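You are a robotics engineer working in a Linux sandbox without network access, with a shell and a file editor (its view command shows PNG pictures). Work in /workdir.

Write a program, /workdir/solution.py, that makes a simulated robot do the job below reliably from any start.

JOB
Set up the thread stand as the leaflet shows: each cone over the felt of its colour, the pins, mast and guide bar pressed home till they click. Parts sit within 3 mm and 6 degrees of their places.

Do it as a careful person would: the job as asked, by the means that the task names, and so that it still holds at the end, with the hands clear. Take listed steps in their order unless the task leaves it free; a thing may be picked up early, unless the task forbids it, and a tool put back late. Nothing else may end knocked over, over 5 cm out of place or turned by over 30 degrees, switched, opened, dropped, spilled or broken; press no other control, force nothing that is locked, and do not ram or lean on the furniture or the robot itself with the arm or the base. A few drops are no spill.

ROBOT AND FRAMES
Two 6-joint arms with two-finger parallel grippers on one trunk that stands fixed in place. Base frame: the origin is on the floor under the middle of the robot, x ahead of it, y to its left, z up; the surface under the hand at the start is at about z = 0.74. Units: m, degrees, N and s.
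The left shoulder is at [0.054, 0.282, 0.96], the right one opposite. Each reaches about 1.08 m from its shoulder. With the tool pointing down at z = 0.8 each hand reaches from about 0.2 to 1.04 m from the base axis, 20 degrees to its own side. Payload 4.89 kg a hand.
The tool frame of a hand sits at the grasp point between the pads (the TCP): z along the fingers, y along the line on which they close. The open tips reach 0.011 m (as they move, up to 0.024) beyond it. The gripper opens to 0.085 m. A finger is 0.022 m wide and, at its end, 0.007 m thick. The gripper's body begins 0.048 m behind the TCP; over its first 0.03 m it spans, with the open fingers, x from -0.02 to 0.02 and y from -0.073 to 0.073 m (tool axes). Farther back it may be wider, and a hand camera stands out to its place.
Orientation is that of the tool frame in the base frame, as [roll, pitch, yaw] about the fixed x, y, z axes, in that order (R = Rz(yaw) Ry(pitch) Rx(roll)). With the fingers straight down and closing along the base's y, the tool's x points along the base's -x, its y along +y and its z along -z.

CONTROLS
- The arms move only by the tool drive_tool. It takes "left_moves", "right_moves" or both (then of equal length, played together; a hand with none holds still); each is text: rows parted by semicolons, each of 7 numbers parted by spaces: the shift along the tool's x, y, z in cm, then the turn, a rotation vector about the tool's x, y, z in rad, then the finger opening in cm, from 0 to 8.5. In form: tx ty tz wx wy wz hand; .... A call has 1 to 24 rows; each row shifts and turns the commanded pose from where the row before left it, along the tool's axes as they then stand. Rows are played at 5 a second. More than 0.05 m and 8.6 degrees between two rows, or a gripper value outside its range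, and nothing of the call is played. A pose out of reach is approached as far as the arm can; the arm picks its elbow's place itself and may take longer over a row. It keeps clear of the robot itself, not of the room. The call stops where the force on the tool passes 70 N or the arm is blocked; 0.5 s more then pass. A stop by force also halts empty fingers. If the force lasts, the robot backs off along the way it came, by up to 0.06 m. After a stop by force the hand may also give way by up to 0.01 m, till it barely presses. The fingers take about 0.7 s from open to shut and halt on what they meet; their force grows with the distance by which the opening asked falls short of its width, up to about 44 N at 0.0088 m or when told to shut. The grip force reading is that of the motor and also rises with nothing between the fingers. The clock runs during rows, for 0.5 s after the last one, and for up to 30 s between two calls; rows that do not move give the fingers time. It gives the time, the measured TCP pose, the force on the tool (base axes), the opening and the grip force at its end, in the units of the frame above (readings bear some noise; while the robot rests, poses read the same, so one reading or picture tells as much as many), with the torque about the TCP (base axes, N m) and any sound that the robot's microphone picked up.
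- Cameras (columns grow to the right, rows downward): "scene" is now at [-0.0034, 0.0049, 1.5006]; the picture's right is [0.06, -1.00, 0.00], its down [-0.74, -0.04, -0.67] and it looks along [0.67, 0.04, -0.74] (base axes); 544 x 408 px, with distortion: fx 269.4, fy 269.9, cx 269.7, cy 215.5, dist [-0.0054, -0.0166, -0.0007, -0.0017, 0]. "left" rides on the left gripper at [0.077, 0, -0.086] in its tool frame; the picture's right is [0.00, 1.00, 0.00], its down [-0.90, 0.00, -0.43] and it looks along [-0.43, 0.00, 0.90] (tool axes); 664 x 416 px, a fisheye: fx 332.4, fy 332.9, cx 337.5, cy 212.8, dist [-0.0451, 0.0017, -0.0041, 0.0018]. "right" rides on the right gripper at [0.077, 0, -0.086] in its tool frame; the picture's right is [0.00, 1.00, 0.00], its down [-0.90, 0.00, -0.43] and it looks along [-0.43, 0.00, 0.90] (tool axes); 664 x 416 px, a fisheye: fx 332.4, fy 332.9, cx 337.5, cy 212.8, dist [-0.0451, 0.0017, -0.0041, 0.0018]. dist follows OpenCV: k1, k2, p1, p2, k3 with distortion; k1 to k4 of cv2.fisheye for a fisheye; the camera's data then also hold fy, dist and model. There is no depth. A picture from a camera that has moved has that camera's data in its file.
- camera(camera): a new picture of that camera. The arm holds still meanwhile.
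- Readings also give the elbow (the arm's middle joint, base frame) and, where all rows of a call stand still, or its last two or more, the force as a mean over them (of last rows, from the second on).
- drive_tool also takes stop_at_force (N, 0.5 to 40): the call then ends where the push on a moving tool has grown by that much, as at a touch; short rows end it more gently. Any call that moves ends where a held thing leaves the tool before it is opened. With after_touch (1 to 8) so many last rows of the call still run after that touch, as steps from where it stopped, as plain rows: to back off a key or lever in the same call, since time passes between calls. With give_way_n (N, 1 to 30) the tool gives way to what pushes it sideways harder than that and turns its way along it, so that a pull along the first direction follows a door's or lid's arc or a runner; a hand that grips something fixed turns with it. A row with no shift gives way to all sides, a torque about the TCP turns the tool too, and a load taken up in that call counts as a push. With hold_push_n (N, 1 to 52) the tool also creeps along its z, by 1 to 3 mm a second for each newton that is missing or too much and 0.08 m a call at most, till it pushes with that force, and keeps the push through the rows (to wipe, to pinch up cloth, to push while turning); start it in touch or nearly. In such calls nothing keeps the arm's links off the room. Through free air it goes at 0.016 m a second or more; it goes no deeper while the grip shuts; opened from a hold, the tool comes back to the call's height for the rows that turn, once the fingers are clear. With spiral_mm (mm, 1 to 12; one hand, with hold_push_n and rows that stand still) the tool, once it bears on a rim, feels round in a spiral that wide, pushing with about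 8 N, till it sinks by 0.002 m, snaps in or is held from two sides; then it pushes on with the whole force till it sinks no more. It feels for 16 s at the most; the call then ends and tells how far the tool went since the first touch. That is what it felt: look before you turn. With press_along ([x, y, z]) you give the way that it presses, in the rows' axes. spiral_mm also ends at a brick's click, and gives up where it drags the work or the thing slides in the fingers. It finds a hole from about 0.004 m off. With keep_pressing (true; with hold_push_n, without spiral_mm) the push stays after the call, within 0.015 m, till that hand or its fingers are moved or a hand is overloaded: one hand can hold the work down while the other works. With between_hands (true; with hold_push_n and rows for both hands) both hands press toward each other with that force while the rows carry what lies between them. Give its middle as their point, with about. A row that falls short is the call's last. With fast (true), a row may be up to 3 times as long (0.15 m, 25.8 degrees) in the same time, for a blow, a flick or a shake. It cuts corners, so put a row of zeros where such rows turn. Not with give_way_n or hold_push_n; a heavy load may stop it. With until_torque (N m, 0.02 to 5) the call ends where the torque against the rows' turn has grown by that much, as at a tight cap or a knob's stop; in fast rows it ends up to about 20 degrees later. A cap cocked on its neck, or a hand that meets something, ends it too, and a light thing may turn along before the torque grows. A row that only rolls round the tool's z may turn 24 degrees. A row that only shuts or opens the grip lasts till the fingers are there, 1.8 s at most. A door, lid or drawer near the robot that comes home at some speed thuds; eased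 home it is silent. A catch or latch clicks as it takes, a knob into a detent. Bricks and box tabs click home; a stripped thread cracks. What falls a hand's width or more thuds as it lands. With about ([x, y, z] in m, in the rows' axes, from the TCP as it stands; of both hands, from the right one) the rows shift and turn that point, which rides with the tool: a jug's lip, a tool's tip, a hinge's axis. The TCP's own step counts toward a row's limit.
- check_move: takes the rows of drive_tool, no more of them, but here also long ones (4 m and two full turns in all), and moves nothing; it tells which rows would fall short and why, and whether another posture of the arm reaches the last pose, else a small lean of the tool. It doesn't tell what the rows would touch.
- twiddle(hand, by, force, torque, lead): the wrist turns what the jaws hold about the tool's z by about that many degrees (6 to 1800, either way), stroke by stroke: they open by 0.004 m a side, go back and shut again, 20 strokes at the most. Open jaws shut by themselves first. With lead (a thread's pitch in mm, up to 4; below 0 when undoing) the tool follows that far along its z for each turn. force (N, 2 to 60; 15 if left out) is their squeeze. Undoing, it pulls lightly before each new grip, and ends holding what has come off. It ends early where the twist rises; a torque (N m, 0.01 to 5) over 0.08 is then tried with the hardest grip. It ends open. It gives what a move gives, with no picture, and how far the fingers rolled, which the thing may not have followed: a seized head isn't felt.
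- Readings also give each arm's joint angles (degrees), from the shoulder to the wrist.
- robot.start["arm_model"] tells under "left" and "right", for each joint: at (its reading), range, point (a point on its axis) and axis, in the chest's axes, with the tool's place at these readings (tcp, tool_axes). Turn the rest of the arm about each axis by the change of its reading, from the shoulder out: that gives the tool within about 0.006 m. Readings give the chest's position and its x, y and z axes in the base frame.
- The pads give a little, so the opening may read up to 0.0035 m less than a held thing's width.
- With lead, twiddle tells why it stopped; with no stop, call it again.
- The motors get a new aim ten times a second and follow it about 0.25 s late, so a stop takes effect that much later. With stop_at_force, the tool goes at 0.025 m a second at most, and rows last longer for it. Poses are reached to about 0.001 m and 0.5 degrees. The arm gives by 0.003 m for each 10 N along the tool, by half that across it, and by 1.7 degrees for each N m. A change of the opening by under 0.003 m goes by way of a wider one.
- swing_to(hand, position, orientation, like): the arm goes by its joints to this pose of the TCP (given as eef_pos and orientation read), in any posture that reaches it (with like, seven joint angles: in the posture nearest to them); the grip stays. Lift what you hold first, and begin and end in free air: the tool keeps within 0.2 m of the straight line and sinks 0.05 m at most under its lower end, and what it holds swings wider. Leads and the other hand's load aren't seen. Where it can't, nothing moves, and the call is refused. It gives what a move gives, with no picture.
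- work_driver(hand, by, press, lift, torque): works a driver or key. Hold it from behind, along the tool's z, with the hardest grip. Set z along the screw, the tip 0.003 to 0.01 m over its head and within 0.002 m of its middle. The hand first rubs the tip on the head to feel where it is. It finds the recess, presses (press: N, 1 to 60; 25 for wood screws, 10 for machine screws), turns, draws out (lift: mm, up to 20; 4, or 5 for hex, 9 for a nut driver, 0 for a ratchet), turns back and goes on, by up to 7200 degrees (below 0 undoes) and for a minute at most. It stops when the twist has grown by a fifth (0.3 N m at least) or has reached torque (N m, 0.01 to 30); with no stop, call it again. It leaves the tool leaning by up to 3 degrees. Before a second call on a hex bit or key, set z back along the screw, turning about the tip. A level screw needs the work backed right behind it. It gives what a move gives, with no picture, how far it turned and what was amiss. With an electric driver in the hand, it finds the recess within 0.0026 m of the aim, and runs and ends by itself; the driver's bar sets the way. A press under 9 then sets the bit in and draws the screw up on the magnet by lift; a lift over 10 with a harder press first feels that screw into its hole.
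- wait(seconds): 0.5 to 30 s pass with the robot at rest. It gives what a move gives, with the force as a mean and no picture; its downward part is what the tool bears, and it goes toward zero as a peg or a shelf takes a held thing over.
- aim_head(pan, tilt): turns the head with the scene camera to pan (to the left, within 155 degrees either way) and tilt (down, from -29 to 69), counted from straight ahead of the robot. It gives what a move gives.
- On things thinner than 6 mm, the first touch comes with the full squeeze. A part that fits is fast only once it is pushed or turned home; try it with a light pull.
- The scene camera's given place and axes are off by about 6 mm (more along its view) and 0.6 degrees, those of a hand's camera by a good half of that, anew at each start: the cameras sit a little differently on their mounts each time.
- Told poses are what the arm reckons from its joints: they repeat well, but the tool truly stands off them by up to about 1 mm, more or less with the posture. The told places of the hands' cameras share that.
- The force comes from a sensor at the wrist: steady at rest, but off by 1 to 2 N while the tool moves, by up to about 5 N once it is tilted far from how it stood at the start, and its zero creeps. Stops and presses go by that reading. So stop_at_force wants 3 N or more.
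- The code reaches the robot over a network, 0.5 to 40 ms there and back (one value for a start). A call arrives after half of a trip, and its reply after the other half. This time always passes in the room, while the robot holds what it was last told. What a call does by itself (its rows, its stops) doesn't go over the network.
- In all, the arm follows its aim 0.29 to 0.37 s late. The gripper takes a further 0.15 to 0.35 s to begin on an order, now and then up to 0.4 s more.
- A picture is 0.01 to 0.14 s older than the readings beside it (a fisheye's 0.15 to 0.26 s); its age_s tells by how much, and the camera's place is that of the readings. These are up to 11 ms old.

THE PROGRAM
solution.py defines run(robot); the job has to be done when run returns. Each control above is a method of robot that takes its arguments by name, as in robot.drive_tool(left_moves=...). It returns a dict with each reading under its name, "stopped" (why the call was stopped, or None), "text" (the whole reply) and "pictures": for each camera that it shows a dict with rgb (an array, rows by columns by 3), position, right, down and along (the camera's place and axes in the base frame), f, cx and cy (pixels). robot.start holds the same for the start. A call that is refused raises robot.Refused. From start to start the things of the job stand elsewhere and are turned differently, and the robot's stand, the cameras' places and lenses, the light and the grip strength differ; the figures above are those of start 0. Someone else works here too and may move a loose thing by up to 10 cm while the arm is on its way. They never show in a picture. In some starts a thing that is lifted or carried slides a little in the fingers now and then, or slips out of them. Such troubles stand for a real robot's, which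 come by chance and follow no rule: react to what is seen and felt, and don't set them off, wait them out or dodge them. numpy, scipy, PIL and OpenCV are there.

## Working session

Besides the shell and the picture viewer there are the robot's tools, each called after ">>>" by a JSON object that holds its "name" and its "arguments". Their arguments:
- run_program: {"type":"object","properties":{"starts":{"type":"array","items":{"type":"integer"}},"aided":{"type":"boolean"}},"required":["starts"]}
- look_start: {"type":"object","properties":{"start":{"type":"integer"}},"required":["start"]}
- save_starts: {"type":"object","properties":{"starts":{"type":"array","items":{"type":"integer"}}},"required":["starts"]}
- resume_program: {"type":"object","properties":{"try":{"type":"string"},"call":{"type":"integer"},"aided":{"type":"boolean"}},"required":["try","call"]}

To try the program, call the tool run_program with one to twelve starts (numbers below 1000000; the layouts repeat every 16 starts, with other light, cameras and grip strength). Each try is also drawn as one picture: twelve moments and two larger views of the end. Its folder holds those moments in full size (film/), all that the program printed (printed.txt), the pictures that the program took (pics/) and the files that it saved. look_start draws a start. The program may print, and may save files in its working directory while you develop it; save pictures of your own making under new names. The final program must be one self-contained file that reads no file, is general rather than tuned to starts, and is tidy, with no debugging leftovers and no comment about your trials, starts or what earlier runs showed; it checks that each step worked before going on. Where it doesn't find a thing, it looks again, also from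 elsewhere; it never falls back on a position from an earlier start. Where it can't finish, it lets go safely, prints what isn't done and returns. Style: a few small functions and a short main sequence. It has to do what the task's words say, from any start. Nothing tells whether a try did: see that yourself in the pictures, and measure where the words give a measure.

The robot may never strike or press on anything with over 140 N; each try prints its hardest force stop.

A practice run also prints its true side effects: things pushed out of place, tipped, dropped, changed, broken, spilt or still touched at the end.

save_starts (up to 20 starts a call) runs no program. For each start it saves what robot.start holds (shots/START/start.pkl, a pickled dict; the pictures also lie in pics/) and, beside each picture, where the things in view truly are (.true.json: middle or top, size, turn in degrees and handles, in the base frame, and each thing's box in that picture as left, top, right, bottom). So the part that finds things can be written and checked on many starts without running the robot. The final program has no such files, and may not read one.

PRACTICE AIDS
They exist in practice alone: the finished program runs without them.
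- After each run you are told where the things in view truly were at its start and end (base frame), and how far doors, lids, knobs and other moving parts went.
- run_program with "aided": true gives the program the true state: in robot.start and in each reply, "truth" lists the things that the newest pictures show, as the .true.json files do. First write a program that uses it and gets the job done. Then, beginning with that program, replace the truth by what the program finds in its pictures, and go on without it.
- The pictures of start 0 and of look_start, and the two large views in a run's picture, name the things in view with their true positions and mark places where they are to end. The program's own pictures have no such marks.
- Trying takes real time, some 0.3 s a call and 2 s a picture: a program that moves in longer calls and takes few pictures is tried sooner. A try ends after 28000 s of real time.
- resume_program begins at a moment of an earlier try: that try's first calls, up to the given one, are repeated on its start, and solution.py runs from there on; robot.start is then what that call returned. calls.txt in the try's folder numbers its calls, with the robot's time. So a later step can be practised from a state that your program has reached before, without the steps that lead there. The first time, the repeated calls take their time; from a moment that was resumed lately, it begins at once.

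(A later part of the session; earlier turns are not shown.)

```bash
cd /workdir && wc -l src/* && cat src/a_models.py src/b_vision.py
```

```text
  164 src/a_models.py
  284 src/b_vision.py
  203 src/c_arm.py
  333 src/d_world.py
  421 src/e_work.py
   56 src/z_debug.py
   41 src/z_exp.py
 1502 total
"""Set up the thread stand in the leaflet's order: pins, holders, cones, caps, mast, guide bar.

Poses are 4 x 4 matrices in the base frame (metres). A thing's own frame lies in
the middle of its underside, z up.
"""
from dataclasses import dataclass

import cv2
import numpy as np
from scipy.ndimage import binary_fill_holes
from scipy.optimize import least_squares
from scipy.spatial import cKDTree
from scipy.spatial.transform import Rotation

TABLE = 0.74
UP = np.array([0.0, 0.0, 1.0])
inv = np.linalg.inv


class Trouble(Exception):
    """A step did not work out."""


# ---------------------------------------------------------------- geometry

def frame(position=(0, 0, 0), rotvec=(0, 0, 0)):
    pose = np.eye(4)
    pose[:3, :3] = cv2.Rodrigues(np.array(rotvec, float))[0]
    pose[:3, 3] = position
    return pose


def turn(axis, degrees):
    return frame(rotvec=np.eye(3)["xyz".index(axis)] * np.radians(degrees))


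def shifted(pose, by):
    return frame(by) @ pose


def raised(pose, by):
    return shifted(pose, UP * by)


def apply(pose, points):
    return np.asarray(points, float) @ pose[:3, :3].T + pose[:3, 3]


def rotvec_of(pose):
    return Rotation.from_matrix(pose[:3, :3]).as_rotvec()


def yaw_of(pose):
    return np.degrees(np.arctan2(pose[1, 0], pose[0, 0]))


def tilt_of(pose):
    return np.degrees(np.arccos(np.clip(pose[2, 2], -1, 1)))


def apart(one, other):
    return np.linalg.norm(one[:3, 3] - other[:3, 3])


def ramp(value, zero, one):
    return np.clip((value - zero) / (one - zero), 0, 1)


# ---------------------------------------------------------------- shapes
# A shape is a list of small convex pieces, each given by its corners (sizes in mm).

def drum(radius, bottom, top, top_radius=None, x=0, y=0):
    angles = np.linspace(0, 2 * np.pi, 32, endpoint=False)
    levels = np.linspace(bottom, top, 2 + int((top - bottom) // 25))
    radii = np.linspace(radius, top_radius or radius, len(levels))
    rims = [np.c_[x + r * np.cos(angles), y + r * np.sin(angles), np.full(32, z)] / 1000
            for r, z in zip(radii, levels)]
    return [np.vstack(pair) for pair in zip(rims, rims[1:])]


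def brick(length, width, bottom, top, x=0, y=0, tile=25):
    def spans(low, high):
        cuts = np.linspace(low, high, 2 + int((high - low) // tile)) / 1000
        return list(zip(cuts, cuts[1:]))
    return [np.array([(a, b, c) for a in xs for b in ys for c in zs])
            for xs in spans(x - length / 2, x + length / 2)
            for ys in spans(y - width / 2, y + width / 2) for zs in spans(bottom, top)]


FELTS = {"yellow": (-88, -14), "green": (0, -14), "red": (88, -14)}
SLOT = (0, 38)
BLOCK_HOLES = (-90, -35, 20)
BLOCK_SLOT = 85
LEAFLET_LEAN = 29
RODS = ("pin", "mast")

# How each thing looks from above: (colour, shape), later layers over earlier ones.
LOOKS = {
    "base": [(None, brick(270, 112, 0, 18))]
            + [(colour, drum(31, 18.5, 18.5, x=x, y=y)) for colour, (x, y) in FELTS.items()]
            + [("black", brick(14, 6.5, 18, 18, *SLOT))],
    "block": [("wood", brick(50, 240, 0, 24)),
              ("black", sum((drum(3.5, 24, 24, y=y) for y in BLOCK_HOLES), []))],
    "leaflet": [("white", brick(300, 420, 0, 0, x=150, tile=30))],
    "pin": [(None, drum(3, 0, 12)), ("steel", drum(11, 12, 14.5)), (None, drum(4, 14.5, 105))],
    "holder": [("black", drum(24, 0, 3) + drum(13, 3, 31, 11) + drum(8, 31, 34))],
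    "cap": [("blue", drum(16, 0, 3) + drum(8.8, 3, 14))],
    "mast": [(None, brick(14, 6, 0, 12)), ("black", brick(22, 14, 12, 16)),
             (None, brick(16, 8, 16, 146)), ("black", brick(19, 11, 146, 149)),
             (None, brick(14, 6, 149, 161))],
    "bar": [("orange", brick(200, 14, 0, 16) + brick(30, 18, 0, 16)),
            ("white", sum((drum(5.5, 16, 17, x=x) for x in (-88, -30, 30, 88)), []))],
    **{colour + " cone": [("white", drum(24, 0, 4)),
                          (colour, drum(24, 4, 7.5, 25.7) + drum(25.7, 7.5, 58, 20.5)
                           + drum(20.5, 58, 62, 17)),
                          ("white", drum(10, 62, 68)), ("black", drum(5, 68, 68))]
       for colour in FELTS},
}
CORNERS = {kind: np.unique(np.vstack([p for _, shape in layers for p in shape]).round(5), axis=0)
           for kind, layers in LOOKS.items()}
MIDDLES = {kind: (points.min(0) + points.max(0)) / 2 for kind, points in CORNERS.items()}


def placed(pose, layers):
    return [(colour, [apply(pose, piece) for piece in shape]) for colour, shape in layers]


def family(kind):
    return kind.split()[-1]


# The leaflet's steps, and what stands in the block: (kind of part, its place there).
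SEATS = [(kind.format(colour), frame(np.array([*felt, height]) / 1000))
         for kind, height in (("pin", 6.5), ("holder", 21), ("{} cone", 24), ("cap", 92))
         for colour, felt in FELTS.items()]
SEATS += [(kind, frame(np.array([*SLOT, height]) / 1000)) for kind, height in (("mast", 6.5), ("bar", 156))]
RACK = [(kind, frame((0, y / 1000, 0.012))) for kind, y in zip(["pin"] * 3 + ["mast"], BLOCK_HOLES + (BLOCK_SLOT,))]


def fingertip(opening):
    """How far the tips reach beyond the TCP."""
    return np.sqrt(0.05715 ** 2 - (opening / 2 - 0.005) ** 2) - 0.033


def hand_boxes(opening):
    """Fingers, knuckles, body and camera as (middle, half size) in the tool frame."""
    tip, half = fingertip(opening), opening / 2
    boxes = [((0, 0, -0.063), (0.02, 0.064 + opening / 9, 0.015)),
             ((0, 0, -0.14), (0.04, 0.045, 0.065)), ((0.07, 0, -0.1), (0.03, 0.025, 0.022))]
    for side in (-1, 1):
        boxes += [((0, side * (half + 0.004), tip - 0.019), (0.011, 0.004, 0.019)),
                  ((0, side * (half + 0.009), tip - 0.033), (0.009, 0.008, 0.014)),
                  ((0, side * (half + 0.018), tip - 0.054), (0.018, 0.018, 0.016))]
    return np.array(boxes)


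def box_corners(boxes):
    signs = np.array([(a, b, c) for a in (-1, 1) for b in (-1, 1) for c in (-1, 1)])
    return boxes[:, None, 0] + boxes[:, None, 1] * signs


def box_bottoms(tool, boxes):
    return apply(tool, boxes[:, 0])[:, 2] - boxes[:, 1] @ np.abs(tool[2, :3])


# ---------------------------------------------------------------- pictures

HUES = {"red": (0, 11), "orange": (24, 12), "wood": (29, 12), "yellow": (49, 13),
        "green": (125, 40), "blue": (226, 35)}
FAINT = 0.3    # a contrast that speaks neither for nor against a thing


def disc(radius):
    return cv2.getStructuringElement(cv2.MORPH_ELLIPSE, (2 * radius + 1,) * 2)


class View:
    """A picture, its camera's pose and the pixels that something known hides."""

    def __init__(self, picture, correction=np.eye(4)):
        self.lens = picture
        self.told = frame(picture["position"])
        axes = np.array([picture[name] for name in ("right", "down", "along")]).T
        self.told[:3, :3] = Rotation.from_matrix(axes).as_matrix()
        self.pose = self.told @ correction
        rgb = cv2.GaussianBlur(picture["rgb"].astype(np.float32), (0, 0), 0.6)
        plain = (rgb.max(2) > 50) & (rgb.min(2) > 0.55 * rgb.max(2))
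        self.rgb = rgb / np.median(rgb[plain], axis=0)
        self.hidden = np.zeros(rgb.shape[:2], np.uint8)
        self.maps = {}

    def project(self, points):
        q = (np.asarray(points, float) - self.pose[:3, 3]) @ self.pose[:3, :3]
        lens, k = self.lens, self.lens["dist"]
        if lens["model"] == "fisheye":
            radius = np.hypot(q[..., 0], q[..., 1]) + 1e-12
            angle = np.minimum(np.arctan2(radius, q[..., 2]), 1.6)
            scale = angle * np.polyval([*k[3::-1], 1], angle ** 2) / radius
            x, y = q[..., 0] * scale, q[..., 1] * scale
        else:
            a, b = q[..., 0] / q[..., 2], q[..., 1] / q[..., 2]
            r2 = np.minimum(a * a + b * b, 2.0)
            scale = np.polyval([k[4], k[1], k[0], 1], r2)
            x = a * scale + 2 * k[2] * a * b + k[3] * (r2 + 2 * a * a)
            y = b * scale + 2 * k[3] * a * b + k[2] * (r2 + 2 * b * b)
        return np.stack([lens["cx"] + lens["f"] * x, lens["cy"] + lens["fy"] * y], -1)

    def ground(self, pixel, height):
        """The point at that height which a pixel shows."""
        lens = self.lens
        matrix = np.array([[lens["f"], 0, lens["cx"]], [0, lens["fy"], lens["cy"]], [0, 0, 1]])
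        model = cv2.fisheye if lens["model"] == "fisheye" else cv2
        flat = model.undistortPoints(np.array([[pixel]], float), matrix, np.array(lens["dist"]))
        ray = self.pose[:3, :3] @ [*flat.ravel(), 1]
        return self.pose[:3, 3] + ray * (height - self.pose[2, 3]) / min(ray[2], -1e-3)

    def likeness(self, colour):
        """For each pixel, from 0 to 1, how much it is of that colour."""
        if colour not in self.maps:
            hue, saturation, value = cv2.split(cv2.cvtColor(self.rgb, cv2.COLOR_RGB2HSV))
            chroma = saturation * value
            if colour == "black":
                like = ramp(np.log(value + chroma + 0.02), 0.3, -1.5)
            elif colour == "white":
                like = ramp(value - chroma, 0.5, 1.5)
            elif colour == "steel":
                like = ramp(saturation, 0.55, 0.15)
            elif colour == "shiny":
                level = np.sqrt(self.rgb.mean(2))
                detail = np.abs(level - cv2.GaussianBlur(level, (0, 0), 1.2))
                like = ramp(detail / (np.median(detail) + 0.002), 2.5, 7).astype(np.float32)
                like = cv2.dilate(like, disc(4))
                faces = binary_fill_holes(like > 0.5) * cv2.morphologyEx(like, cv2.MORPH_CLOSE, disc(9))
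                like = cv2.erode(np.maximum(like, faces), disc(5))
            else:
                middle, width = HUES[colour]
                off = np.abs((hue - middle + 180) % 360 - 180)
                like = (ramp(off, width * 1.3, width * 0.7) * ramp(saturation, 0.15, 0.45)
                        * ramp(chroma, 0.04, 0.12))
            self.maps[colour] = like.astype(np.float32)
        return self.maps[colour]

    def facing(self, pose, layers):
        """The layers put at a pose, in the order in which they cover each other from here."""
        if tilt_of(pose) > 45:
            layers = [("shiny" if colour in (None, "steel") else colour, shape)
                      for colour, shape in layers]
        eye = apply(inv(pose), self.pose[:3, 3])[2]
        over = [layer for layer in layers if layer[1][0][0, 2] > eye]
        under = [layer for layer in layers if layer[1][0][0, 2] <= eye]
        return placed(pose, over[::-1] + under)

    def paint(self, layers):
        """A picture of the layers' numbers (from 1), and each piece's outline."""
        labels = np.zeros_like(self.hidden)
        outlines = []
        for number, (colour, shape) in enumerate(layers, 1):
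            for piece, pixels in zip(shape, np.split(self.project(np.vstack(shape)),
                                                     np.cumsum([len(p) for p in shape[:-1]]))):
                order = cv2.convexHull(pixels.astype(np.float32), returnPoints=False).ravel()
                cv2.fillConvexPoly(labels, np.int32(pixels[order] * 16), number, shift=4)
                if colour and len(order) > 2:
                    outlines.append((number, piece[order], pixels[order]))
        return labels, outlines

    def hide(self, layers):
        self.hidden |= cv2.dilate(np.uint8(self.paint(layers)[0] > 0), np.ones((5, 5), np.uint8))

    def sample(self, image, pixels, outside=0, how=cv2.INTER_LINEAR):
        pixels = np.float32(pixels).reshape(len(pixels), -1, 2)
        return cv2.remap(image, pixels[..., 0], pixels[..., 1], how, borderValue=outside)


def contour(view, layers):
    """Points on the visible borders of the layers: number, place, pixel, outward normal."""
    labels, outlines = view.paint(layers)
    rows = []
    for number, points, pixels in outlines:
        points, pixels = np.vstack([points, points[:1]]), np.vstack([pixels, pixels[:1]])
        sides = np.diff(pixels, axis=0)
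        run = np.r_[0, np.cumsum(np.linalg.norm(sides, axis=1) + 1e-9)]
        at = np.arange(0.7, run[-1], 2.0)
        side = sides[np.searchsorted(run, at) - 1]
        normals = side[:, ::-1] * [1, -1] / np.linalg.norm(side, axis=1)[:, None]
        rows.append(np.c_[np.full(len(at), number),
                          np.array([np.interp(at, run, c) for c in points.T]).T, normals])
    rows = np.vstack(rows)
    numbers, points, normals = rows[:, 0].astype(int), rows[:, 1:4], rows[:, 4:]
    pixels = view.project(points)
    probes = pixels[:, None] + normals[:, None] * np.array([-1.5, 2.0])[:, None]
    inner, outer = view.sample(labels, probes, 0, cv2.INTER_NEAREST).T
    clear = ~view.sample(view.hidden, probes, 1, cv2.INTER_NEAREST).any(1)
    keep = (inner <= numbers) & (outer < numbers) & clear
    return numbers[keep], points[keep], pixels[keep], normals[keep]


def find_edges(view, layers, reach):
    """For each border point the nearest colour edge: point, its pixel, normal, weight."""
    numbers, points, pixels, normals = contour(view, layers)
    if not len(points):
        return points, pixels, normals, np.zeros(0)
    steps = np.arange(-reach - 2, reach + 2.1, 0.5)
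    probes = pixels[:, None] + normals[:, None] * steps[:, None]
    like = np.zeros(probes.shape[:2])
    for number in np.unique(numbers):
        rows = numbers == number
        like[rows] = view.sample(view.likeness(layers[number - 1][0]), probes[rows])
    rgb = view.sample(view.rgb, probes)
    change = np.linalg.norm(rgb[:, 6:-2] - rgb[:, 2:-6], axis=2)
    drop = np.maximum(like[:, :-8] - like[:, 8:], 0)
    steps = steps[4:-4]
    peaks = (change[:, 1:-1] >= change[:, :-2]) & (change[:, 1:-1] > change[:, 2:])
    merit = peaks * (drop * np.sqrt(change) * np.exp(-0.5 * (steps / reach) ** 2))[:, 1:-1]
    best, rows = merit.argmax(1) + 1, np.arange(len(points))
    before, top, after = (change[rows, best + i] for i in (-1, 0, 1))
    offset = steps[best] + np.clip(0.25 * (after - before) / (2 * top - before - after + 1e-9), -1, 1)
    return points, pixels + normals * offset[:, None], normals, ramp(merit.max(1), 0.015, 0.08)


def edge_misses(view, pose, points, edges, normals):
    """How far (pixels) the points, moved by a pose, lie from their edges."""
    return ((view.project(apply(pose, points)) - edges) * normals).sum(1)


def refine(views, layers, pose, freedom, reaches=(8, 5, 3, 3), pivot=None):
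    """Fit a pose to the pictures' edges. Gives it with the share of its border that is found.

    freedom: how far the pose may be off along (mm) and about (degrees) the pivot's axes.
    """
    pivot = frame(pose[:3, 3]) if pivot is None else pivot
    scale = np.array(freedom) * np.repeat([0.001, np.pi / 180], 3)
    found = np.zeros(6)

    def move(amounts):
        return pivot @ frame(*(amounts * scale).reshape(2, 3)) @ inv(pivot)

    for reach in reaches:
        sights = [find_edges(view, view.facing(move(found) @ pose, layers), reach) for view in views]
        weights, back = np.concatenate([sight[3] for sight in sights]), inv(move(found))
        if weights.sum() < 8:
            return pose, 0.0

        def misses(amounts):
            return np.concatenate([edge_misses(view, move(amounts) @ back, *sight[:3])
                                   for view, sight in zip(views, sights)])

        for _ in range(4):
            miss = misses(found)
            slopes = np.array([(misses(found + step) - miss) * 1e3 for step in np.eye(6) * 1e-3])
            trust = slopes * weights / (1 + (miss / (reach / 5)) ** 2) / 2
            found -= np.linalg.solve(trust @ slopes.T + np.eye(6), trust @ miss + found)
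    return move(found) @ pose, np.mean(weights * (np.abs(misses(found)) < 1.3))


def best_fit(views, layers, poses, *details):
    """Refine each of the poses, the likeliest first, till one fits well; gives the best."""
    best = None, -1.0
    for pose in poses:
        best = max(best, refine(views, layers, pose, *details), key=lambda fit: fit[1])
        if best[1] > 0.8:
            break
    return best


def contrast(view, layers, pose, offsets):
    """How much the layers' colours stand out in the picture at each of the offsets (pixels)."""
    layers = view.facing(pose, layers)
    labels = view.paint(layers)[0]
    x, y, width, height = cv2.boundingRect(labels)
    offsets = np.int32(np.clip(np.round(offsets), -200, 200))
    leeway, rim = np.abs(offsets).max(), int(np.clip(0.2 * min(width, height), 2, 6))
    labels = np.pad(labels[y:y + height, x:x + width], rim)
    size = (width + 2 * (rim + leeway), height + 2 * (rim + leeway))
    window = np.float32([[1, 0, rim + leeway - x], [0, 1, rim + leeway - y]])
    clear = cv2.warpAffine(np.float32(view.hidden == 0), window, size)
    score, area = np.zeros((2 * leeway + 1,) * 2), 0
    for colour in dict.fromkeys(colour for colour, _ in layers if colour):
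        inside = np.isin(labels, [n for n, layer in enumerate(layers, 1) if layer[0] == colour])
        if inside.sum() < 6:
            continue
        round_it = cv2.dilate(np.uint8(inside), np.ones((2 * rim + 1,) * 2, np.uint8)) > inside
        like = cv2.warpAffine(view.likeness(colour), window, size) * clear
        seen, rest = ([cv2.matchTemplate(image, np.float32(mask), cv2.TM_CCORR) / mask.sum()
                       for image in (like, clear)] for mask in (inside, round_it))
        stands_out = seen[0] / np.maximum(seen[1], 0.7) - rest[0] / np.maximum(rest[1], 0.3)
        score += np.sqrt(inside.sum()) * (stands_out - FAINT)
        area += inside.sum()
    score = score / np.sqrt(area) + FAINT if area else score
    return score[offsets[:, 1] + leeway, offsets[:, 0] + leeway]


def match(views, layers, pose, anchor, reach, rises=(0,)):
    """Slide a pose about over the table; gives the best contrast and the pose there."""
    point = apply(pose, anchor)
    pixel = np.linalg.norm(point - views[0].pose[:3, 3]) / views[0].lens["f"]
    steps = np.linspace(-reach, reach, 2 * min(int(reach / pixel) + 1, 35) + 1)
    moves = np.stack(np.meshgrid(steps, steps, rises), -1).reshape(-1, 3)
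    score = np.mean([contrast(view, layers, pose, view.project(point + moves) - view.project(point))
                     for view in views], axis=0)
    return score.max(), shifted(pose, moves[score.argmax()])


def search(view, layers, rests, allowed, colour):
    """Where the picture may show a thing in one of its resting poses: (score, pose), best first."""
    corners = np.vstack([p for name, shape in layers if name == colour or colour == "shiny"
                         for p in shape])
    anchor, sizes = (corners.min(0) + corners.max(0)) / 2, np.sort(np.ptp(corners, axis=0))
    mask = np.uint8((view.likeness(colour) > 0.6) & (view.hidden == 0))
    if colour == "shiny":
        mask[::120], mask[:, ::120] = 0, 0
    _, _, boxes, middles = cv2.connectedComponentsWithStats(mask)
    finds = []
    for box, middle in zip(boxes[1:], middles[1:]):
        spot = view.ground(middle, apply(rests[0], anchor)[2])
        pixel = np.linalg.norm(spot - view.pose[:3, 3]) / view.lens["f"]
        if box[4] < max(0.1 * sizes[1] * sizes[2] / pixel ** 2, 8) or not allowed(spot, 0.05):
            continue
        tries = []
        for rest in rests:
            point = apply(rest, anchor)
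            pose = shifted(rest, view.ground(middle, point[2]) - point)
            tries.append(match([view], layers, pose, anchor, (0.6 * max(box[2:4]) + 4) * pixel))
        pose = max(tries, key=lambda find: find[0])[1]
        finds.append(match([view], layers, pose, anchor, 4 * pixel))
    best = []
    for score, pose in sorted(finds, key=lambda find: -find[0]):
        fresh = all(apart(pose, other) > 0.03 for _, other in best)
        if score > FAINT and fresh and allowed(pose[:3, 3], 0):
            best.append((score, pose))
    return best


def recognise(views, kind, poses, headroom):
    """Which of the poses, moved a little, shows a part best in the pictures: (merit, pose)."""
    layers, middle = LOOKS[kind], MIDDLES[kind]
    guesses = [match(views, layers, pose, middle, 0.035, (0, 0.009, 0.018)) for pose in poses]
    fits = [(0.0, poses[0])]
    for _, pose in sorted(guesses, key=lambda guess: -guess[0])[:8]:
        pose = match(views, layers, pose, middle, 0.004, (-0.004, 0, 0.004))[1]
        pose, share = refine(views, layers, pose, (3, 3, 3, 6, 6, 6), (10, 6, 4, 3, 3),
                             frame(apply(pose, middle)))
        gap = headroom(apply(pose, CORNERS[kind]))
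        unlikely = ramp(gap, -0.002, -0.012) + 0.15 * ramp(gap, 0.003, 0.01)
        if kind in RODS and tilt_of(pose) < 15:
            unlikely = 0
        fits.append((share / 2 + match(views, layers, pose, middle, 0)[0] - unlikely, pose))
        log_guess(_, pose, middle, share, fits[-1][0])  #D
    return max(fits, key=lambda fit: fit[0])
```

```bash
cd /workdir && cat src/c_arm.py src/d_world.py
```

```text
# ---------------------------------------------------------------- arms

FINGERS_DOWN = turn("y", 180)
OVER_LOOSE_PARTS = TABLE + 0.08


def row(start, end, opening):
    step = inv(start) @ end
    return " ".join(f"{v:.5f}" for v in [*step[:3, 3] * 100, *rotvec_of(step), opening * 100])


def between(start, end, step):
    """Evenly spaced poses after start, up to end."""
    twist = rotvec_of(inv(start) @ end)
    count = int(max(apart(start, end) / step, np.linalg.norm(twist) / 0.14)) + 1
    return [shifted(start @ frame(rotvec=twist * part), (end - start)[:3, 3] * part)
            for part in np.arange(1, count + 1) / count]


def box_distance(points, boxes):
    """The least distance of points from (middle, half size) boxes; below 0 inside."""
    over = np.abs(points[:, None] - boxes[:, 0]) - boxes[:, 1]
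    distance = np.linalg.norm(np.maximum(over, 0), axis=2) + np.minimum(over.max(2), 0)
    return distance.min(initial=1.0)


class Arm:
    """One arm with its gripper, its camera and the part that it holds."""

    def __init__(self, robot, name):
        self.robot, self.name = robot, name
        self.side = 1 if name == "left" else -1
        self.axis = np.array([0.06, 0.42 * self.side, 0.96])
        self.rest = frame((0.36, 0.42 * self.side, 1.05)) @ FINGERS_DOWN
        self.correction = np.eye(4)
        self.opening = 0.085
        self.part = self.grip = None
        self.heard = ""
        self.note(robot.start)
        self.aim = self.pose

    def note(self, reply):
        angles = Rotation.from_euler("xyz", reply[self.name + "_orientation"], degrees=True)
        self.pose = frame(reply[self.name + "_eef_pos"], angles.as_rotvec())
        self.gap = reply[self.name + "_finger_gap"]
        self.force = np.array(reply[self.name + "_force"])
        self.heard += str(reply.get("heard", ""))

    def bearing(self, point):
        """The direction (degrees) in which the arm points with its wrist at that point."""
        x, y = point[:2] - self.axis[:2]
        aside = np.arcsin(min(0.134 / np.hypot(x, y), 1))
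        return np.degrees(np.arctan2(y, x) + self.side * aside)

    def posture(self, tool):
        """For a pose of the tool: the reach to spare, the wrist's roll, points in the links."""
        wrist = apply(tool, (0, 0, -0.242))
        out, across = turn("z", self.bearing(wrist))[:3, :2].T
        link = np.cross(tool[:3, 2], across)
        square = np.linalg.norm(link)
        link /= square
        root = wrist - 0.1 * link
        span = np.hypot((root - self.axis) @ out, root[2] - self.axis[2])
        roll = np.degrees(np.arctan2(link @ tool[:3, 1], -link @ tool[:3, 0]))
        spare = min(0.811 - span, span - 0.2, square - 0.4, (166 - abs(roll)) / 500,
                    self.side * tool[1, 3] + 0.3)
        knuckle = root + self.side * 0.127 * across
        return spare, roll, np.array([apply(tool, (0, 0, -0.18)), wrist, root, knuckle])

    def clearance(self, tool, opening, cloud):
        """How far the hand and the wrist stay from the points, the table and the room's sides."""
        boxes = hand_boxes(opening)
        links, bottoms = self.posture(tool)[2], box_bottoms(tool, boxes)
        near = cloud[(cloud[:, 2] > bottoms.min() - 0.03)
                     & (np.linalg.norm(cloud - tool[:3, 3], axis=1) < 0.4)]
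        return min(box_distance(apply(inv(tool), near), boxes), bottoms[:3].min() - TABLE,
                   np.linalg.norm(near[:, None] - links, axis=2).min(initial=1.0) - 0.065,
                   links[:, 2].min() - 0.065 - TABLE, 0.64 - np.abs(links[:3, 1]).max())

    def load_clearance(self, tool, cloud):
        """How far a held part stays from the points."""
        if not self.part:
            return 1.0
        box = np.array([[MIDDLES[self.part.kind], np.ptp(CORNERS[self.part.kind], axis=0) / 2]])
        return box_distance(apply(inv(tool @ self.grip), cloud), box)

    def drive(self, poses, step=0.04, still=0, **options):
        """Go through the poses in straight lines; gives why the move stopped, or None."""
        path = [self.aim]
        for pose in poses:
            path += between(path[-1], pose, step)
        path += path[-1:] * still
        rows = [row(a, b, self.opening) for a, b in zip(path, path[1:])]
        for first in range(0, len(rows), 24):
            moves = {self.name + "_moves": ";".join(rows[first:first + 24])}
            try:
                reply = self.robot.drive_tool(**moves, **options)
            except self.robot.Refused as refusal:
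                raise Trouble(f"a move was refused: {refusal}") from refusal
            self.note(reply)
            log_drive(self, reply, options)  #D
            if reply["stopped"]:
                break
        short = (path[-1] - self.pose)[:3, 3]
        arrived = not reply["stopped"] and np.linalg.norm(short) < 0.0015
        self.aim = shifted(self.pose, short * 0.7 * arrived)
        self.check_hold()
        return reply["stopped"]

    def check_hold(self):
        if self.part and self.gap < 0.003:
            raise Trouble(f"the {self.forget().kind} slipped out of the fingers")

    def forget(self):
        """Note that the held part is no longer in the hand; gives that part."""
        part, self.part = self.part, None
        part.last = apply(self.pose @ self.grip, MIDDLES[part.kind])
        return part

    def move(self, poses, step=0.04):
        """A move through free air, which nothing should stop."""
        stopped = self.drive(poses, step)
        if stopped:
            raise Trouble(stopped)

    def set_fingers(self, opening):
        self.opening = opening
        self.drive([], still=1)

    def angles(self, tool):
        """The tool's lean (a level rotation vector) and its heading within the wrist's range."""
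        axis = np.cross(-UP, tool[:3, 2])
        lean = axis * np.arccos(np.clip(-tool[2, 2], -1, 1)) / (np.linalg.norm(axis) + 1e-12)
        heading = yaw_of(frame(rotvec=-lean) @ tool @ FINGERS_DOWN)
        ahead = self.bearing(apply(tool, (0, 0, -0.242))) - self.posture(tool)[1]
        return np.array([*lean, ahead + (heading - ahead + 180) % 360 - 180])

    def route(self, goal, height, inward):
        """Poses up to a height, over (drawn in toward the shoulder) and down to the goal."""
        def above(pose):
            out = turn("z", self.bearing(pose[:3, 3]))[:3, 0]
            return shifted(pose, UP * max(height - pose[2, 3], 0) - out * inward)
        start, end = above(self.pose), above(goal)
        first, last = self.angles(start), self.angles(end)
        swing = np.linalg.norm((last - first) * [1, 1, 1, np.pi / 180])
        count = int(max(apart(start, end) / 0.04, swing / 0.13)) + 1
        over = []
        for part in np.arange(1, count + 1) / count:
            *lean, heading = first + (last - first) * part
            place = (start + (end - start) * part)[:3, 3]
            over.append(frame(place, lean) @ turn("z", heading) @ FINGERS_DOWN)
        return between(self.pose, start, 0.03) + over + between(end, goal, 0.03)

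    def overhang(self, tool):
        """How far the hand or the held part hangs under the TCP."""
        bottom = box_bottoms(tool, hand_boxes(self.gap)).min()
        if self.part:
            bottom = min(bottom, apply(tool @ self.grip, CORNERS[self.part.kind])[:, 2].min())
        return tool[2, 3] - bottom

    def travel(self, goal, cloud):
        """Go to a pose by the shortest route that keeps well clear of everything."""
        def cost(route, limit):
            total = sum(apart(a, b) for a, b in zip([self.pose] + route, route))
            for pose in route:
                total += 200 * max(-self.posture(pose)[0], 0)
            for pose in route:
                if total > limit:
                    break
                gap = min(self.clearance(pose, max(self.opening, self.gap), cloud),
                          self.load_clearance(pose, cloud))
                total += 2000 * max(0.025 - gap, 0) ** 2
            return total

        best, least = None, np.inf
        lowest = max(self.pose[2, 3], goal[2, 3])
        if apart(self.pose, goal) > 0.04:
            lowest = max(lowest, OVER_LOOSE_PARTS + max(map(self.overhang, (self.pose, goal))))
        for inward in (0, 0.04, 0.1):
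            for height in np.arange(lowest, max(lowest + 0.01, 1.13), 0.025):
                route = self.route(goal, height, inward)
                total = cost(route, least)
                if total < least:
                    best, least = route, total
        log("travel", self.name, goal[:3, 3].round(3), f"cost {least:.2f} top {max(p[2, 3] for p in best):.3f}")  #D
        self.move(best, 0.045)
        if apart(self.pose, goal) > 0.01:
            raise Trouble(f"the {self.name} hand did not get to its place")

    def look(self):
        """A picture from the hand, with the gripper marked as hidden."""
        self.note(self.robot.wait(seconds=0.5))
        self.check_hold()
        reply = self.robot.camera(camera=self.name)
        view = View(reply["pictures"][self.name], self.correction)
        boxes = hand_boxes(self.gap)
        fingers = [piece + middle for middle, half in boxes[[0, 3, 4, 5, 6, 7, 8]]
                   for piece in brick(*half[:2] * 2000, -half[2] * 1000, half[2] * 1000)]
        view.hide(placed(self.pose, [(None, fingers)]))
        log_view(self, reply, view)  #D
        return view

# ---------------------------------------------------------------- the table and what is on it

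LOOSE = ["bar"] + [colour + " cone" for colour in FELTS] + ["cap"] * 3 + ["holder"] * 3
TILTS = {"base": (0,), "block": (0,), "pin": (94, 106, 82), "mast": (90,), "holder": (0, 112, 180),
         "cone": (0, 94, 180), "cap": (0, 123, 180), "bar": (0, 90, 180)}
LOOKOUTS = [np.array([x, y, TABLE]) for x in (0.45, 0.75) for y in (-0.38, 0, 0.38)]


@dataclass(eq=False)
class Thing:
    """A thing; its place is given on its carrier (base or block), if it has one."""
    kind: str
    place: np.ndarray = None
    carrier: "Thing" = None
    last: np.ndarray = None    # where it was lost
    home: bool = False

    @property
    def pose(self):
        return self.carrier.pose @ self.place if self.carrier else self.place

    @property
    def known(self):
        return self.place is not None and (not self.carrier or self.carrier.known)

    def layers(self):
        return placed(self.pose, LOOKS[self.kind])

    def lose(self):
        self.last, self.place, self.carrier = apply(self.pose, MIDDLES[self.kind]), None, None


def resting(kind, tilts=None):
    """The poses in which a thing may rest on the table, at the origin."""
    sizes, poses = np.ptp(CORNERS[kind], axis=0), []
    for tilt in tilts or TILTS[family(kind)]:
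        if tilt % 180 == 0 and sizes[0] == sizes[1]:
            yaws = [0]
        else:
            yaws = range(0, 360, 5 if sizes.max() > 0.1 else 20)
        poses += [turn("z", yaw) @ turn("x", tilt) @ turn("z", spin)
                  for yaw in yaws for spin in ((0, 90) if kind == "mast" else (0,))]
    return [raised(pose, TABLE - apply(pose, CORNERS[kind])[:, 2].min()) for pose in poses]


class World:
    """The robot and what it knows of the things."""

    def __init__(self, robot):
        self.robot = robot
        self.arms = [Arm(robot, "left"), Arm(robot, "right")]
        self.head_correction = np.eye(4)
        self.leaflet, self.base, self.block = Thing("leaflet"), Thing("base"), Thing("block")
        self.parts = [Thing(kind) for kind in LOOSE]
        self.parts += [Thing(kind, place, self.block) for kind, place in RACK]

    def things(self, but=()):
        return [thing for thing in [self.leaflet, self.base, self.block] + self.parts
                if thing.known and thing not in but and thing.carrier not in but]

    def cloud(self, but=()):
        return np.vstack([apply(thing.pose, CORNERS[thing.kind]) for thing in self.things(but)])

    def headroom(self, points):
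        """How far the points stay over the table, the base and the block."""
        heights = points[:, 2] - TABLE
        for carrier in (self.base, self.block):
            if carrier.known:
                size = CORNERS[carrier.kind].max(0)
                over = np.abs(apply(inv(carrier.pose), points)[:, :2]) < size[:2] - 0.002
                heights = heights - size[2] * over.all(1)
        return heights.min()

    def carried(self, carrier):
        """The layers of a thing with all that is on it, in its own frame."""
        layers = list(LOOKS[carrier.kind])
        for part in self.parts:
            if part.carrier is carrier:
                layers += placed(part.place, LOOKS[part.kind])
        return layers

    def busy_arm(self):
        return next((arm for arm in self.arms if arm.part), None)

    def arm_for(self, point):
        """The hand that looks at a point: the one that holds a part, or else the nearer one."""
        return self.busy_arm() or self.arms[int(point[1] < 0)]

    def go(self, arm, goal):
        """Move one hand, with the other one out of its way."""
        self.park(but=arm)
        arm.travel(goal, self.cloud())

    def park(self, but=None):
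        for arm in self.arms:
            if arm is not but and apart(arm.pose, arm.rest) > 0.02:
                arm.travel(arm.rest, self.cloud())

    def overview(self):
        reply = self.robot.camera(camera="scene")
        view = View(reply["pictures"]["scene"], self.head_correction)
        log_view(None, reply, view)  #D
        return view

    def look_over(self, arm, point, heading, lowest):
        """A picture from the lowest clear pose over a point, drawn in till it is in reach."""
        cloud, bearing = self.cloud(), arm.bearing(point)
        for inward in np.arange(0, 0.4, 0.02):
            for height in np.arange(lowest, 1.1, 0.02):
                tool = (frame((*point[:2], height)) @ turn("z", bearing) @ frame((-inward, 0, 0))
                        @ turn("z", heading) @ FINGERS_DOWN)
                gap = min(arm.clearance(tool, arm.opening, cloud), arm.load_clearance(tool, cloud))
                if arm.posture(tool)[0] > 0 and gap > 0.03:
                    self.go(arm, tool)
                    return arm.look()
        raise Trouble("there is no clear place to look from")

    def spot(self, view, thing, tilts=None):
        """Where a picture may show a thing, as (score, pose), best first; others are left out."""
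        def allowed(point, margin):
            reach = min(np.linalg.norm(point[:2] - arm.axis[:2]) for arm in self.arms)
            if point[0] < 0.36 - margin or abs(point[1]) > 0.6 + margin or reach > 1.05 + margin:
                return False
            foot = view.project([*point[:2], TABLE])
            return margin > 0 or cv2.pointPolygonTest(sheet, tuple(foot), False) < 0

        corners = view.project(apply(self.leaflet.pose, CORNERS["leaflet"]))
        sheet = cv2.convexHull(np.float32(corners))
        hidden, colour = view.hidden.copy(), main_colour(thing.kind)
        self.hide_others(view, thing)
        finds = search(view, self.carried(thing), resting(thing.kind, tilts), allowed, colour)
        view.hidden = hidden
        return finds

    def hide_others(self, view, thing, but=()):
        """Leave out of a picture the known parts, and what else has the colour of a thing."""
        colour = main_colour(thing.kind)
        for other in self.things(but=[thing, self.leaflet, *but]):
            view.hide([layer for layer in other.layers()
                       if layer[0] == colour or other in self.parts])


def main_colour(kind):
    """The colour by which a thing is picked out."""
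    if kind in RODS:
        return "shiny"
    colours = [colour for colour, _ in LOOKS[kind] if colour]
    return colours[1] if kind == "base" or family(kind) == "cone" else colours[0]


def find_leaflet(view):
    layers, slope = LOOKS["leaflet"], turn("y", LEAFLET_LEAN - 90)
    finds = [match([view], layers, frame((x, y, TABLE)) @ turn("z", yaw) @ slope, (0, 0, 0), 0.09)
             for x in (0.93, 1.05) for y in (-0.15, 0, 0.15) for yaw in range(-16, 17, 4)]
    pose = max(finds, key=lambda find: find[0])[1]
    return refine([view], layers, pose, (20, 20, 0.1, 0.05, 0.05, 5))[0]


def survey(world, view):
    """Place all the things that a picture of the whole table shows."""
    loose = [world.base, world.block] + [part for part in world.parts if not part.carrier]
    for thing in loose:
        thing.place = None
    world.leaflet.place = find_leaflet(view)
    for thing in loose:
        score, thing.place = (world.spot(view, thing, tilts=(0,)) + [(0, None)])[0]
        log_thing("survey", thing, score)  #D


def measure_carrier(world, view, thing, anywhere=False):
    """Fit the base or the block in a hand's picture; gives its pose there, or None."""
    marks = LOOKS[thing.kind]
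    marks = marks + [(None, shape) for _, shape in world.carried(thing)[len(marks):]]
    pose, share = refine([view], marks, thing.pose, (4, 4, 0.7, 0.05, 0.05, 3), (4, 3, 3))
    if share < 0.7 and anywhere:
        starts = [thing.pose] + [start for _, start in world.spot(view, thing)[:1]]
        pose, share = best_fit([view], marks, starts, (8, 8, 2, 0.05, 0.05, 4), (14, 8, 4, 3, 3))
    if share >= 0.6:
        thing.place = raised(pose, TABLE - pose[2, 3])
    log_thing("carrier", thing, share, pose)  #D
    return pose if share >= 0.6 else None


def inspect_carrier(world, thing, pose):
    """Measure the base or the block from high over a pose; True if it is found."""
    thing.place = pose
    for _ in range(3):
        point = thing.pose[:3, 3]
        arm = world.arm_for(point)
        crosswise = yaw_of(thing.pose) + 90 * (thing is world.base) - arm.bearing(point)
        view = world.look_over(arm, point, (crosswise + 90) % 180 - 90, 0.98)
        if measure_carrier(world, view, thing, anywhere=True) is None:
            break
        if np.linalg.norm(thing.pose[:3, 3] - point) < 0.03:
            return True
    thing.lose()
    return False


def study(world, part, point):
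    """Look at a point from three sides; gives how well the part shows there, and its pose."""
    arm = world.arm_for(point)
    arm.opening = 0.085
    views = [world.look_over(arm, point, heading, 0.89) for heading in (-110, 0, 110)]
    poses = [shifted(pose, (point - apply(pose, MIDDLES[part.kind])) * (1 - UP))
             for pose in resting(part.kind)]
    poses += [carrier.pose @ place for carrier, places in ((world.base, SEATS), (world.block, RACK))
              for kind, place in places if kind == part.kind and carrier.known
              and np.linalg.norm((carrier.pose @ place)[:2, 3] - point[:2]) < 0.03]
    under = [other for other in world.things() if other.carrier and other.kind != part.kind
             and np.linalg.norm(other.pose[:2, 3] - point[:2]) < 0.02]
    for view in views:
        world.hide_others(view, part, but=under)
    log_study(world, part, point, poses, under)  #D
    merit, pose = recognise(views, part.kind, poses, world.headroom)
    log_thing(f"study tilt {tilt_of(pose):.0f}", part, merit, pose)  #D
    return merit, frame(pose[:3, 3]) @ turn("z", yaw_of(pose)) if tilt_of(pose) < 5 else pose


def clues(world, thing):
    """Where a thing may be, picture by picture: over where it was lost, then all over the table."""
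    def spotted(view):
        return [pose for _, pose in world.spot(view, thing)[:2]]

    near = LOOKOUTS[1] if thing.last is None else thing.last
    for point in [near, None] + sorted(LOOKOUTS, key=lambda point: np.linalg.norm(point - near)):
        if point is None:
            world.park()
            yield spotted(world.overview())
        else:
            yield spotted(world.look_over(world.arm_for(point), point, 0, 1.0))


def find_part(world, part):
    """Study where a part was lost and where pictures hint at it; the longer, the less is asked."""
    studied = [] if part.last is None else [part.last]
    finds = [(0, None)] + [study(world, part, point) for point in studied]
    rounds = clues(world, part)
    for needed in (0.95, 0.8, 0.65, 0.6, 0.55, 0.5, 0.5, 0.5, 0.5):
        merit, pose = max(finds, key=lambda find: find[0])
        if merit > needed:
            part.place = pose
            return
        for pose in next(rounds, []):
            point = apply(pose, MIDDLES[part.kind])
            log_thing(f"spotted tilt {tilt_of(pose):.0f}", part, 0, pose)  #D
            if finds[-1][0] < 0.95 and all(np.linalg.norm((point - seen)[:2]) > 0.02 for seen in studied):
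                studied.append(point)
                finds.append(study(world, part, point))


def find(world, thing):
    """Look for a thing whose place isn't known."""
    if thing in world.parts:
        find_part(world, thing)
    else:
        any(inspect_carrier(world, thing, pose) for poses in clues(world, thing) for pose in poses)
    if not thing.known:
        raise Trouble(f"the {thing.kind} is nowhere to be seen")


def locate(world, carrier):
    """Measure the base or the block afresh, wherever it has got to."""
    if not (carrier.known and inspect_carrier(world, carrier, carrier.pose)):
        find(world, carrier)


def calibrate(world, arm):
    """Find how the hand's camera sits on its mount, from the base seen at several wrist turns."""
    layers, sights = LOOKS["base"], []
    for heading, lowest in ((0, 0.97), (-80, 0.87), (0, 0.87), (80, 0.87)):
        view = world.look_over(arm, world.base.pose[:3, 3], heading, lowest)
        if measure_carrier(world, view, world.base, anywhere=True) is None:
            raise Trouble("the base is not where it was")
        pose = refine([view], layers, world.base.pose, (4, 4, 4, 1, 1, 2), (4, 3, 3))[0]
        points, *edges = find_edges(view, placed(pose, layers), 3)
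        sights.append((view, apply(inv(pose), points), *edges))

    def unpack(amounts):
        mount = frame(amounts[:3] * 0.003, amounts[3:6] * 0.006)
        x, y, yaw = amounts[6:] * 0.05
        return mount, world.base.pose @ frame((x, y, 0), (0, 0, yaw))

    def misses(amounts):
        mount, base = unpack(amounts)
        rows = [amounts]
        for view, *edges, weights in sights:
            view.pose = view.told @ mount
            rows.append(edge_misses(view, base, *edges) * weights)
        return np.concatenate(rows)

    fit = least_squares(misses, np.zeros(9), loss="soft_l1", f_scale=0.5)
    log("calibration", arm.name, (fit.x[:3] * 3).round(2), np.degrees(fit.x[3:6] * 0.006).round(2), np.percentile(np.abs(fit.fun), [50, 80, 95]).round(2))  #D
    if np.percentile(np.abs(fit.fun), 80) > 1.0:
        raise Trouble("the base moved between the pictures")
    arm.correction, world.base.place = unpack(fit.x)


def correct_head(world, view):
    """Set the head camera's pose right by the base, whose place the hands have measured."""
    layers = LOOKS["base"]
    score, pose = match([view], layers, world.base.pose, (0, 0, 0), 0.045)
    seen = refine([view], layers, pose, (5, 5, 0.1, 0.05, 0.05, 1), (3, 2, 2))[0]
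    rays = [p[:3, 3] - view.pose[:3, 3] for p in (seen, world.base.pose)]
    twist = np.cross(*[ray / np.linalg.norm(ray) for ray in rays])
    if score > 0.4 and np.linalg.norm(twist) < 0.04:
        world.head_correction = world.head_correction @ frame(rotvec=twist @ view.pose[:3, :3])
        view.pose = view.told @ world.head_correction


def prepare(world):
    """Clear the view, find the things and calibrate the three cameras."""
    world.robot.aim_head(pan=0, tilt=46)
    for arm in world.arms:
        if apart(arm.pose, arm.rest) > 0.02:
            arm.move([raised(arm.pose, max(1.05 - arm.pose[2, 3], 0)), arm.rest])
    survey(world, world.overview())
    for carrier in (world.base, world.block):
        if not carrier.known:
            find(world, carrier)
    for arm in world.arms:
        calibrate(world, arm)
    world.park()
    view = world.overview()
    correct_head(world, view)
    survey(world, view)
    locate(world, world.block)
    for thing in [world.base] + world.parts:
        if not thing.known:
            find(world, thing)
    return True
```

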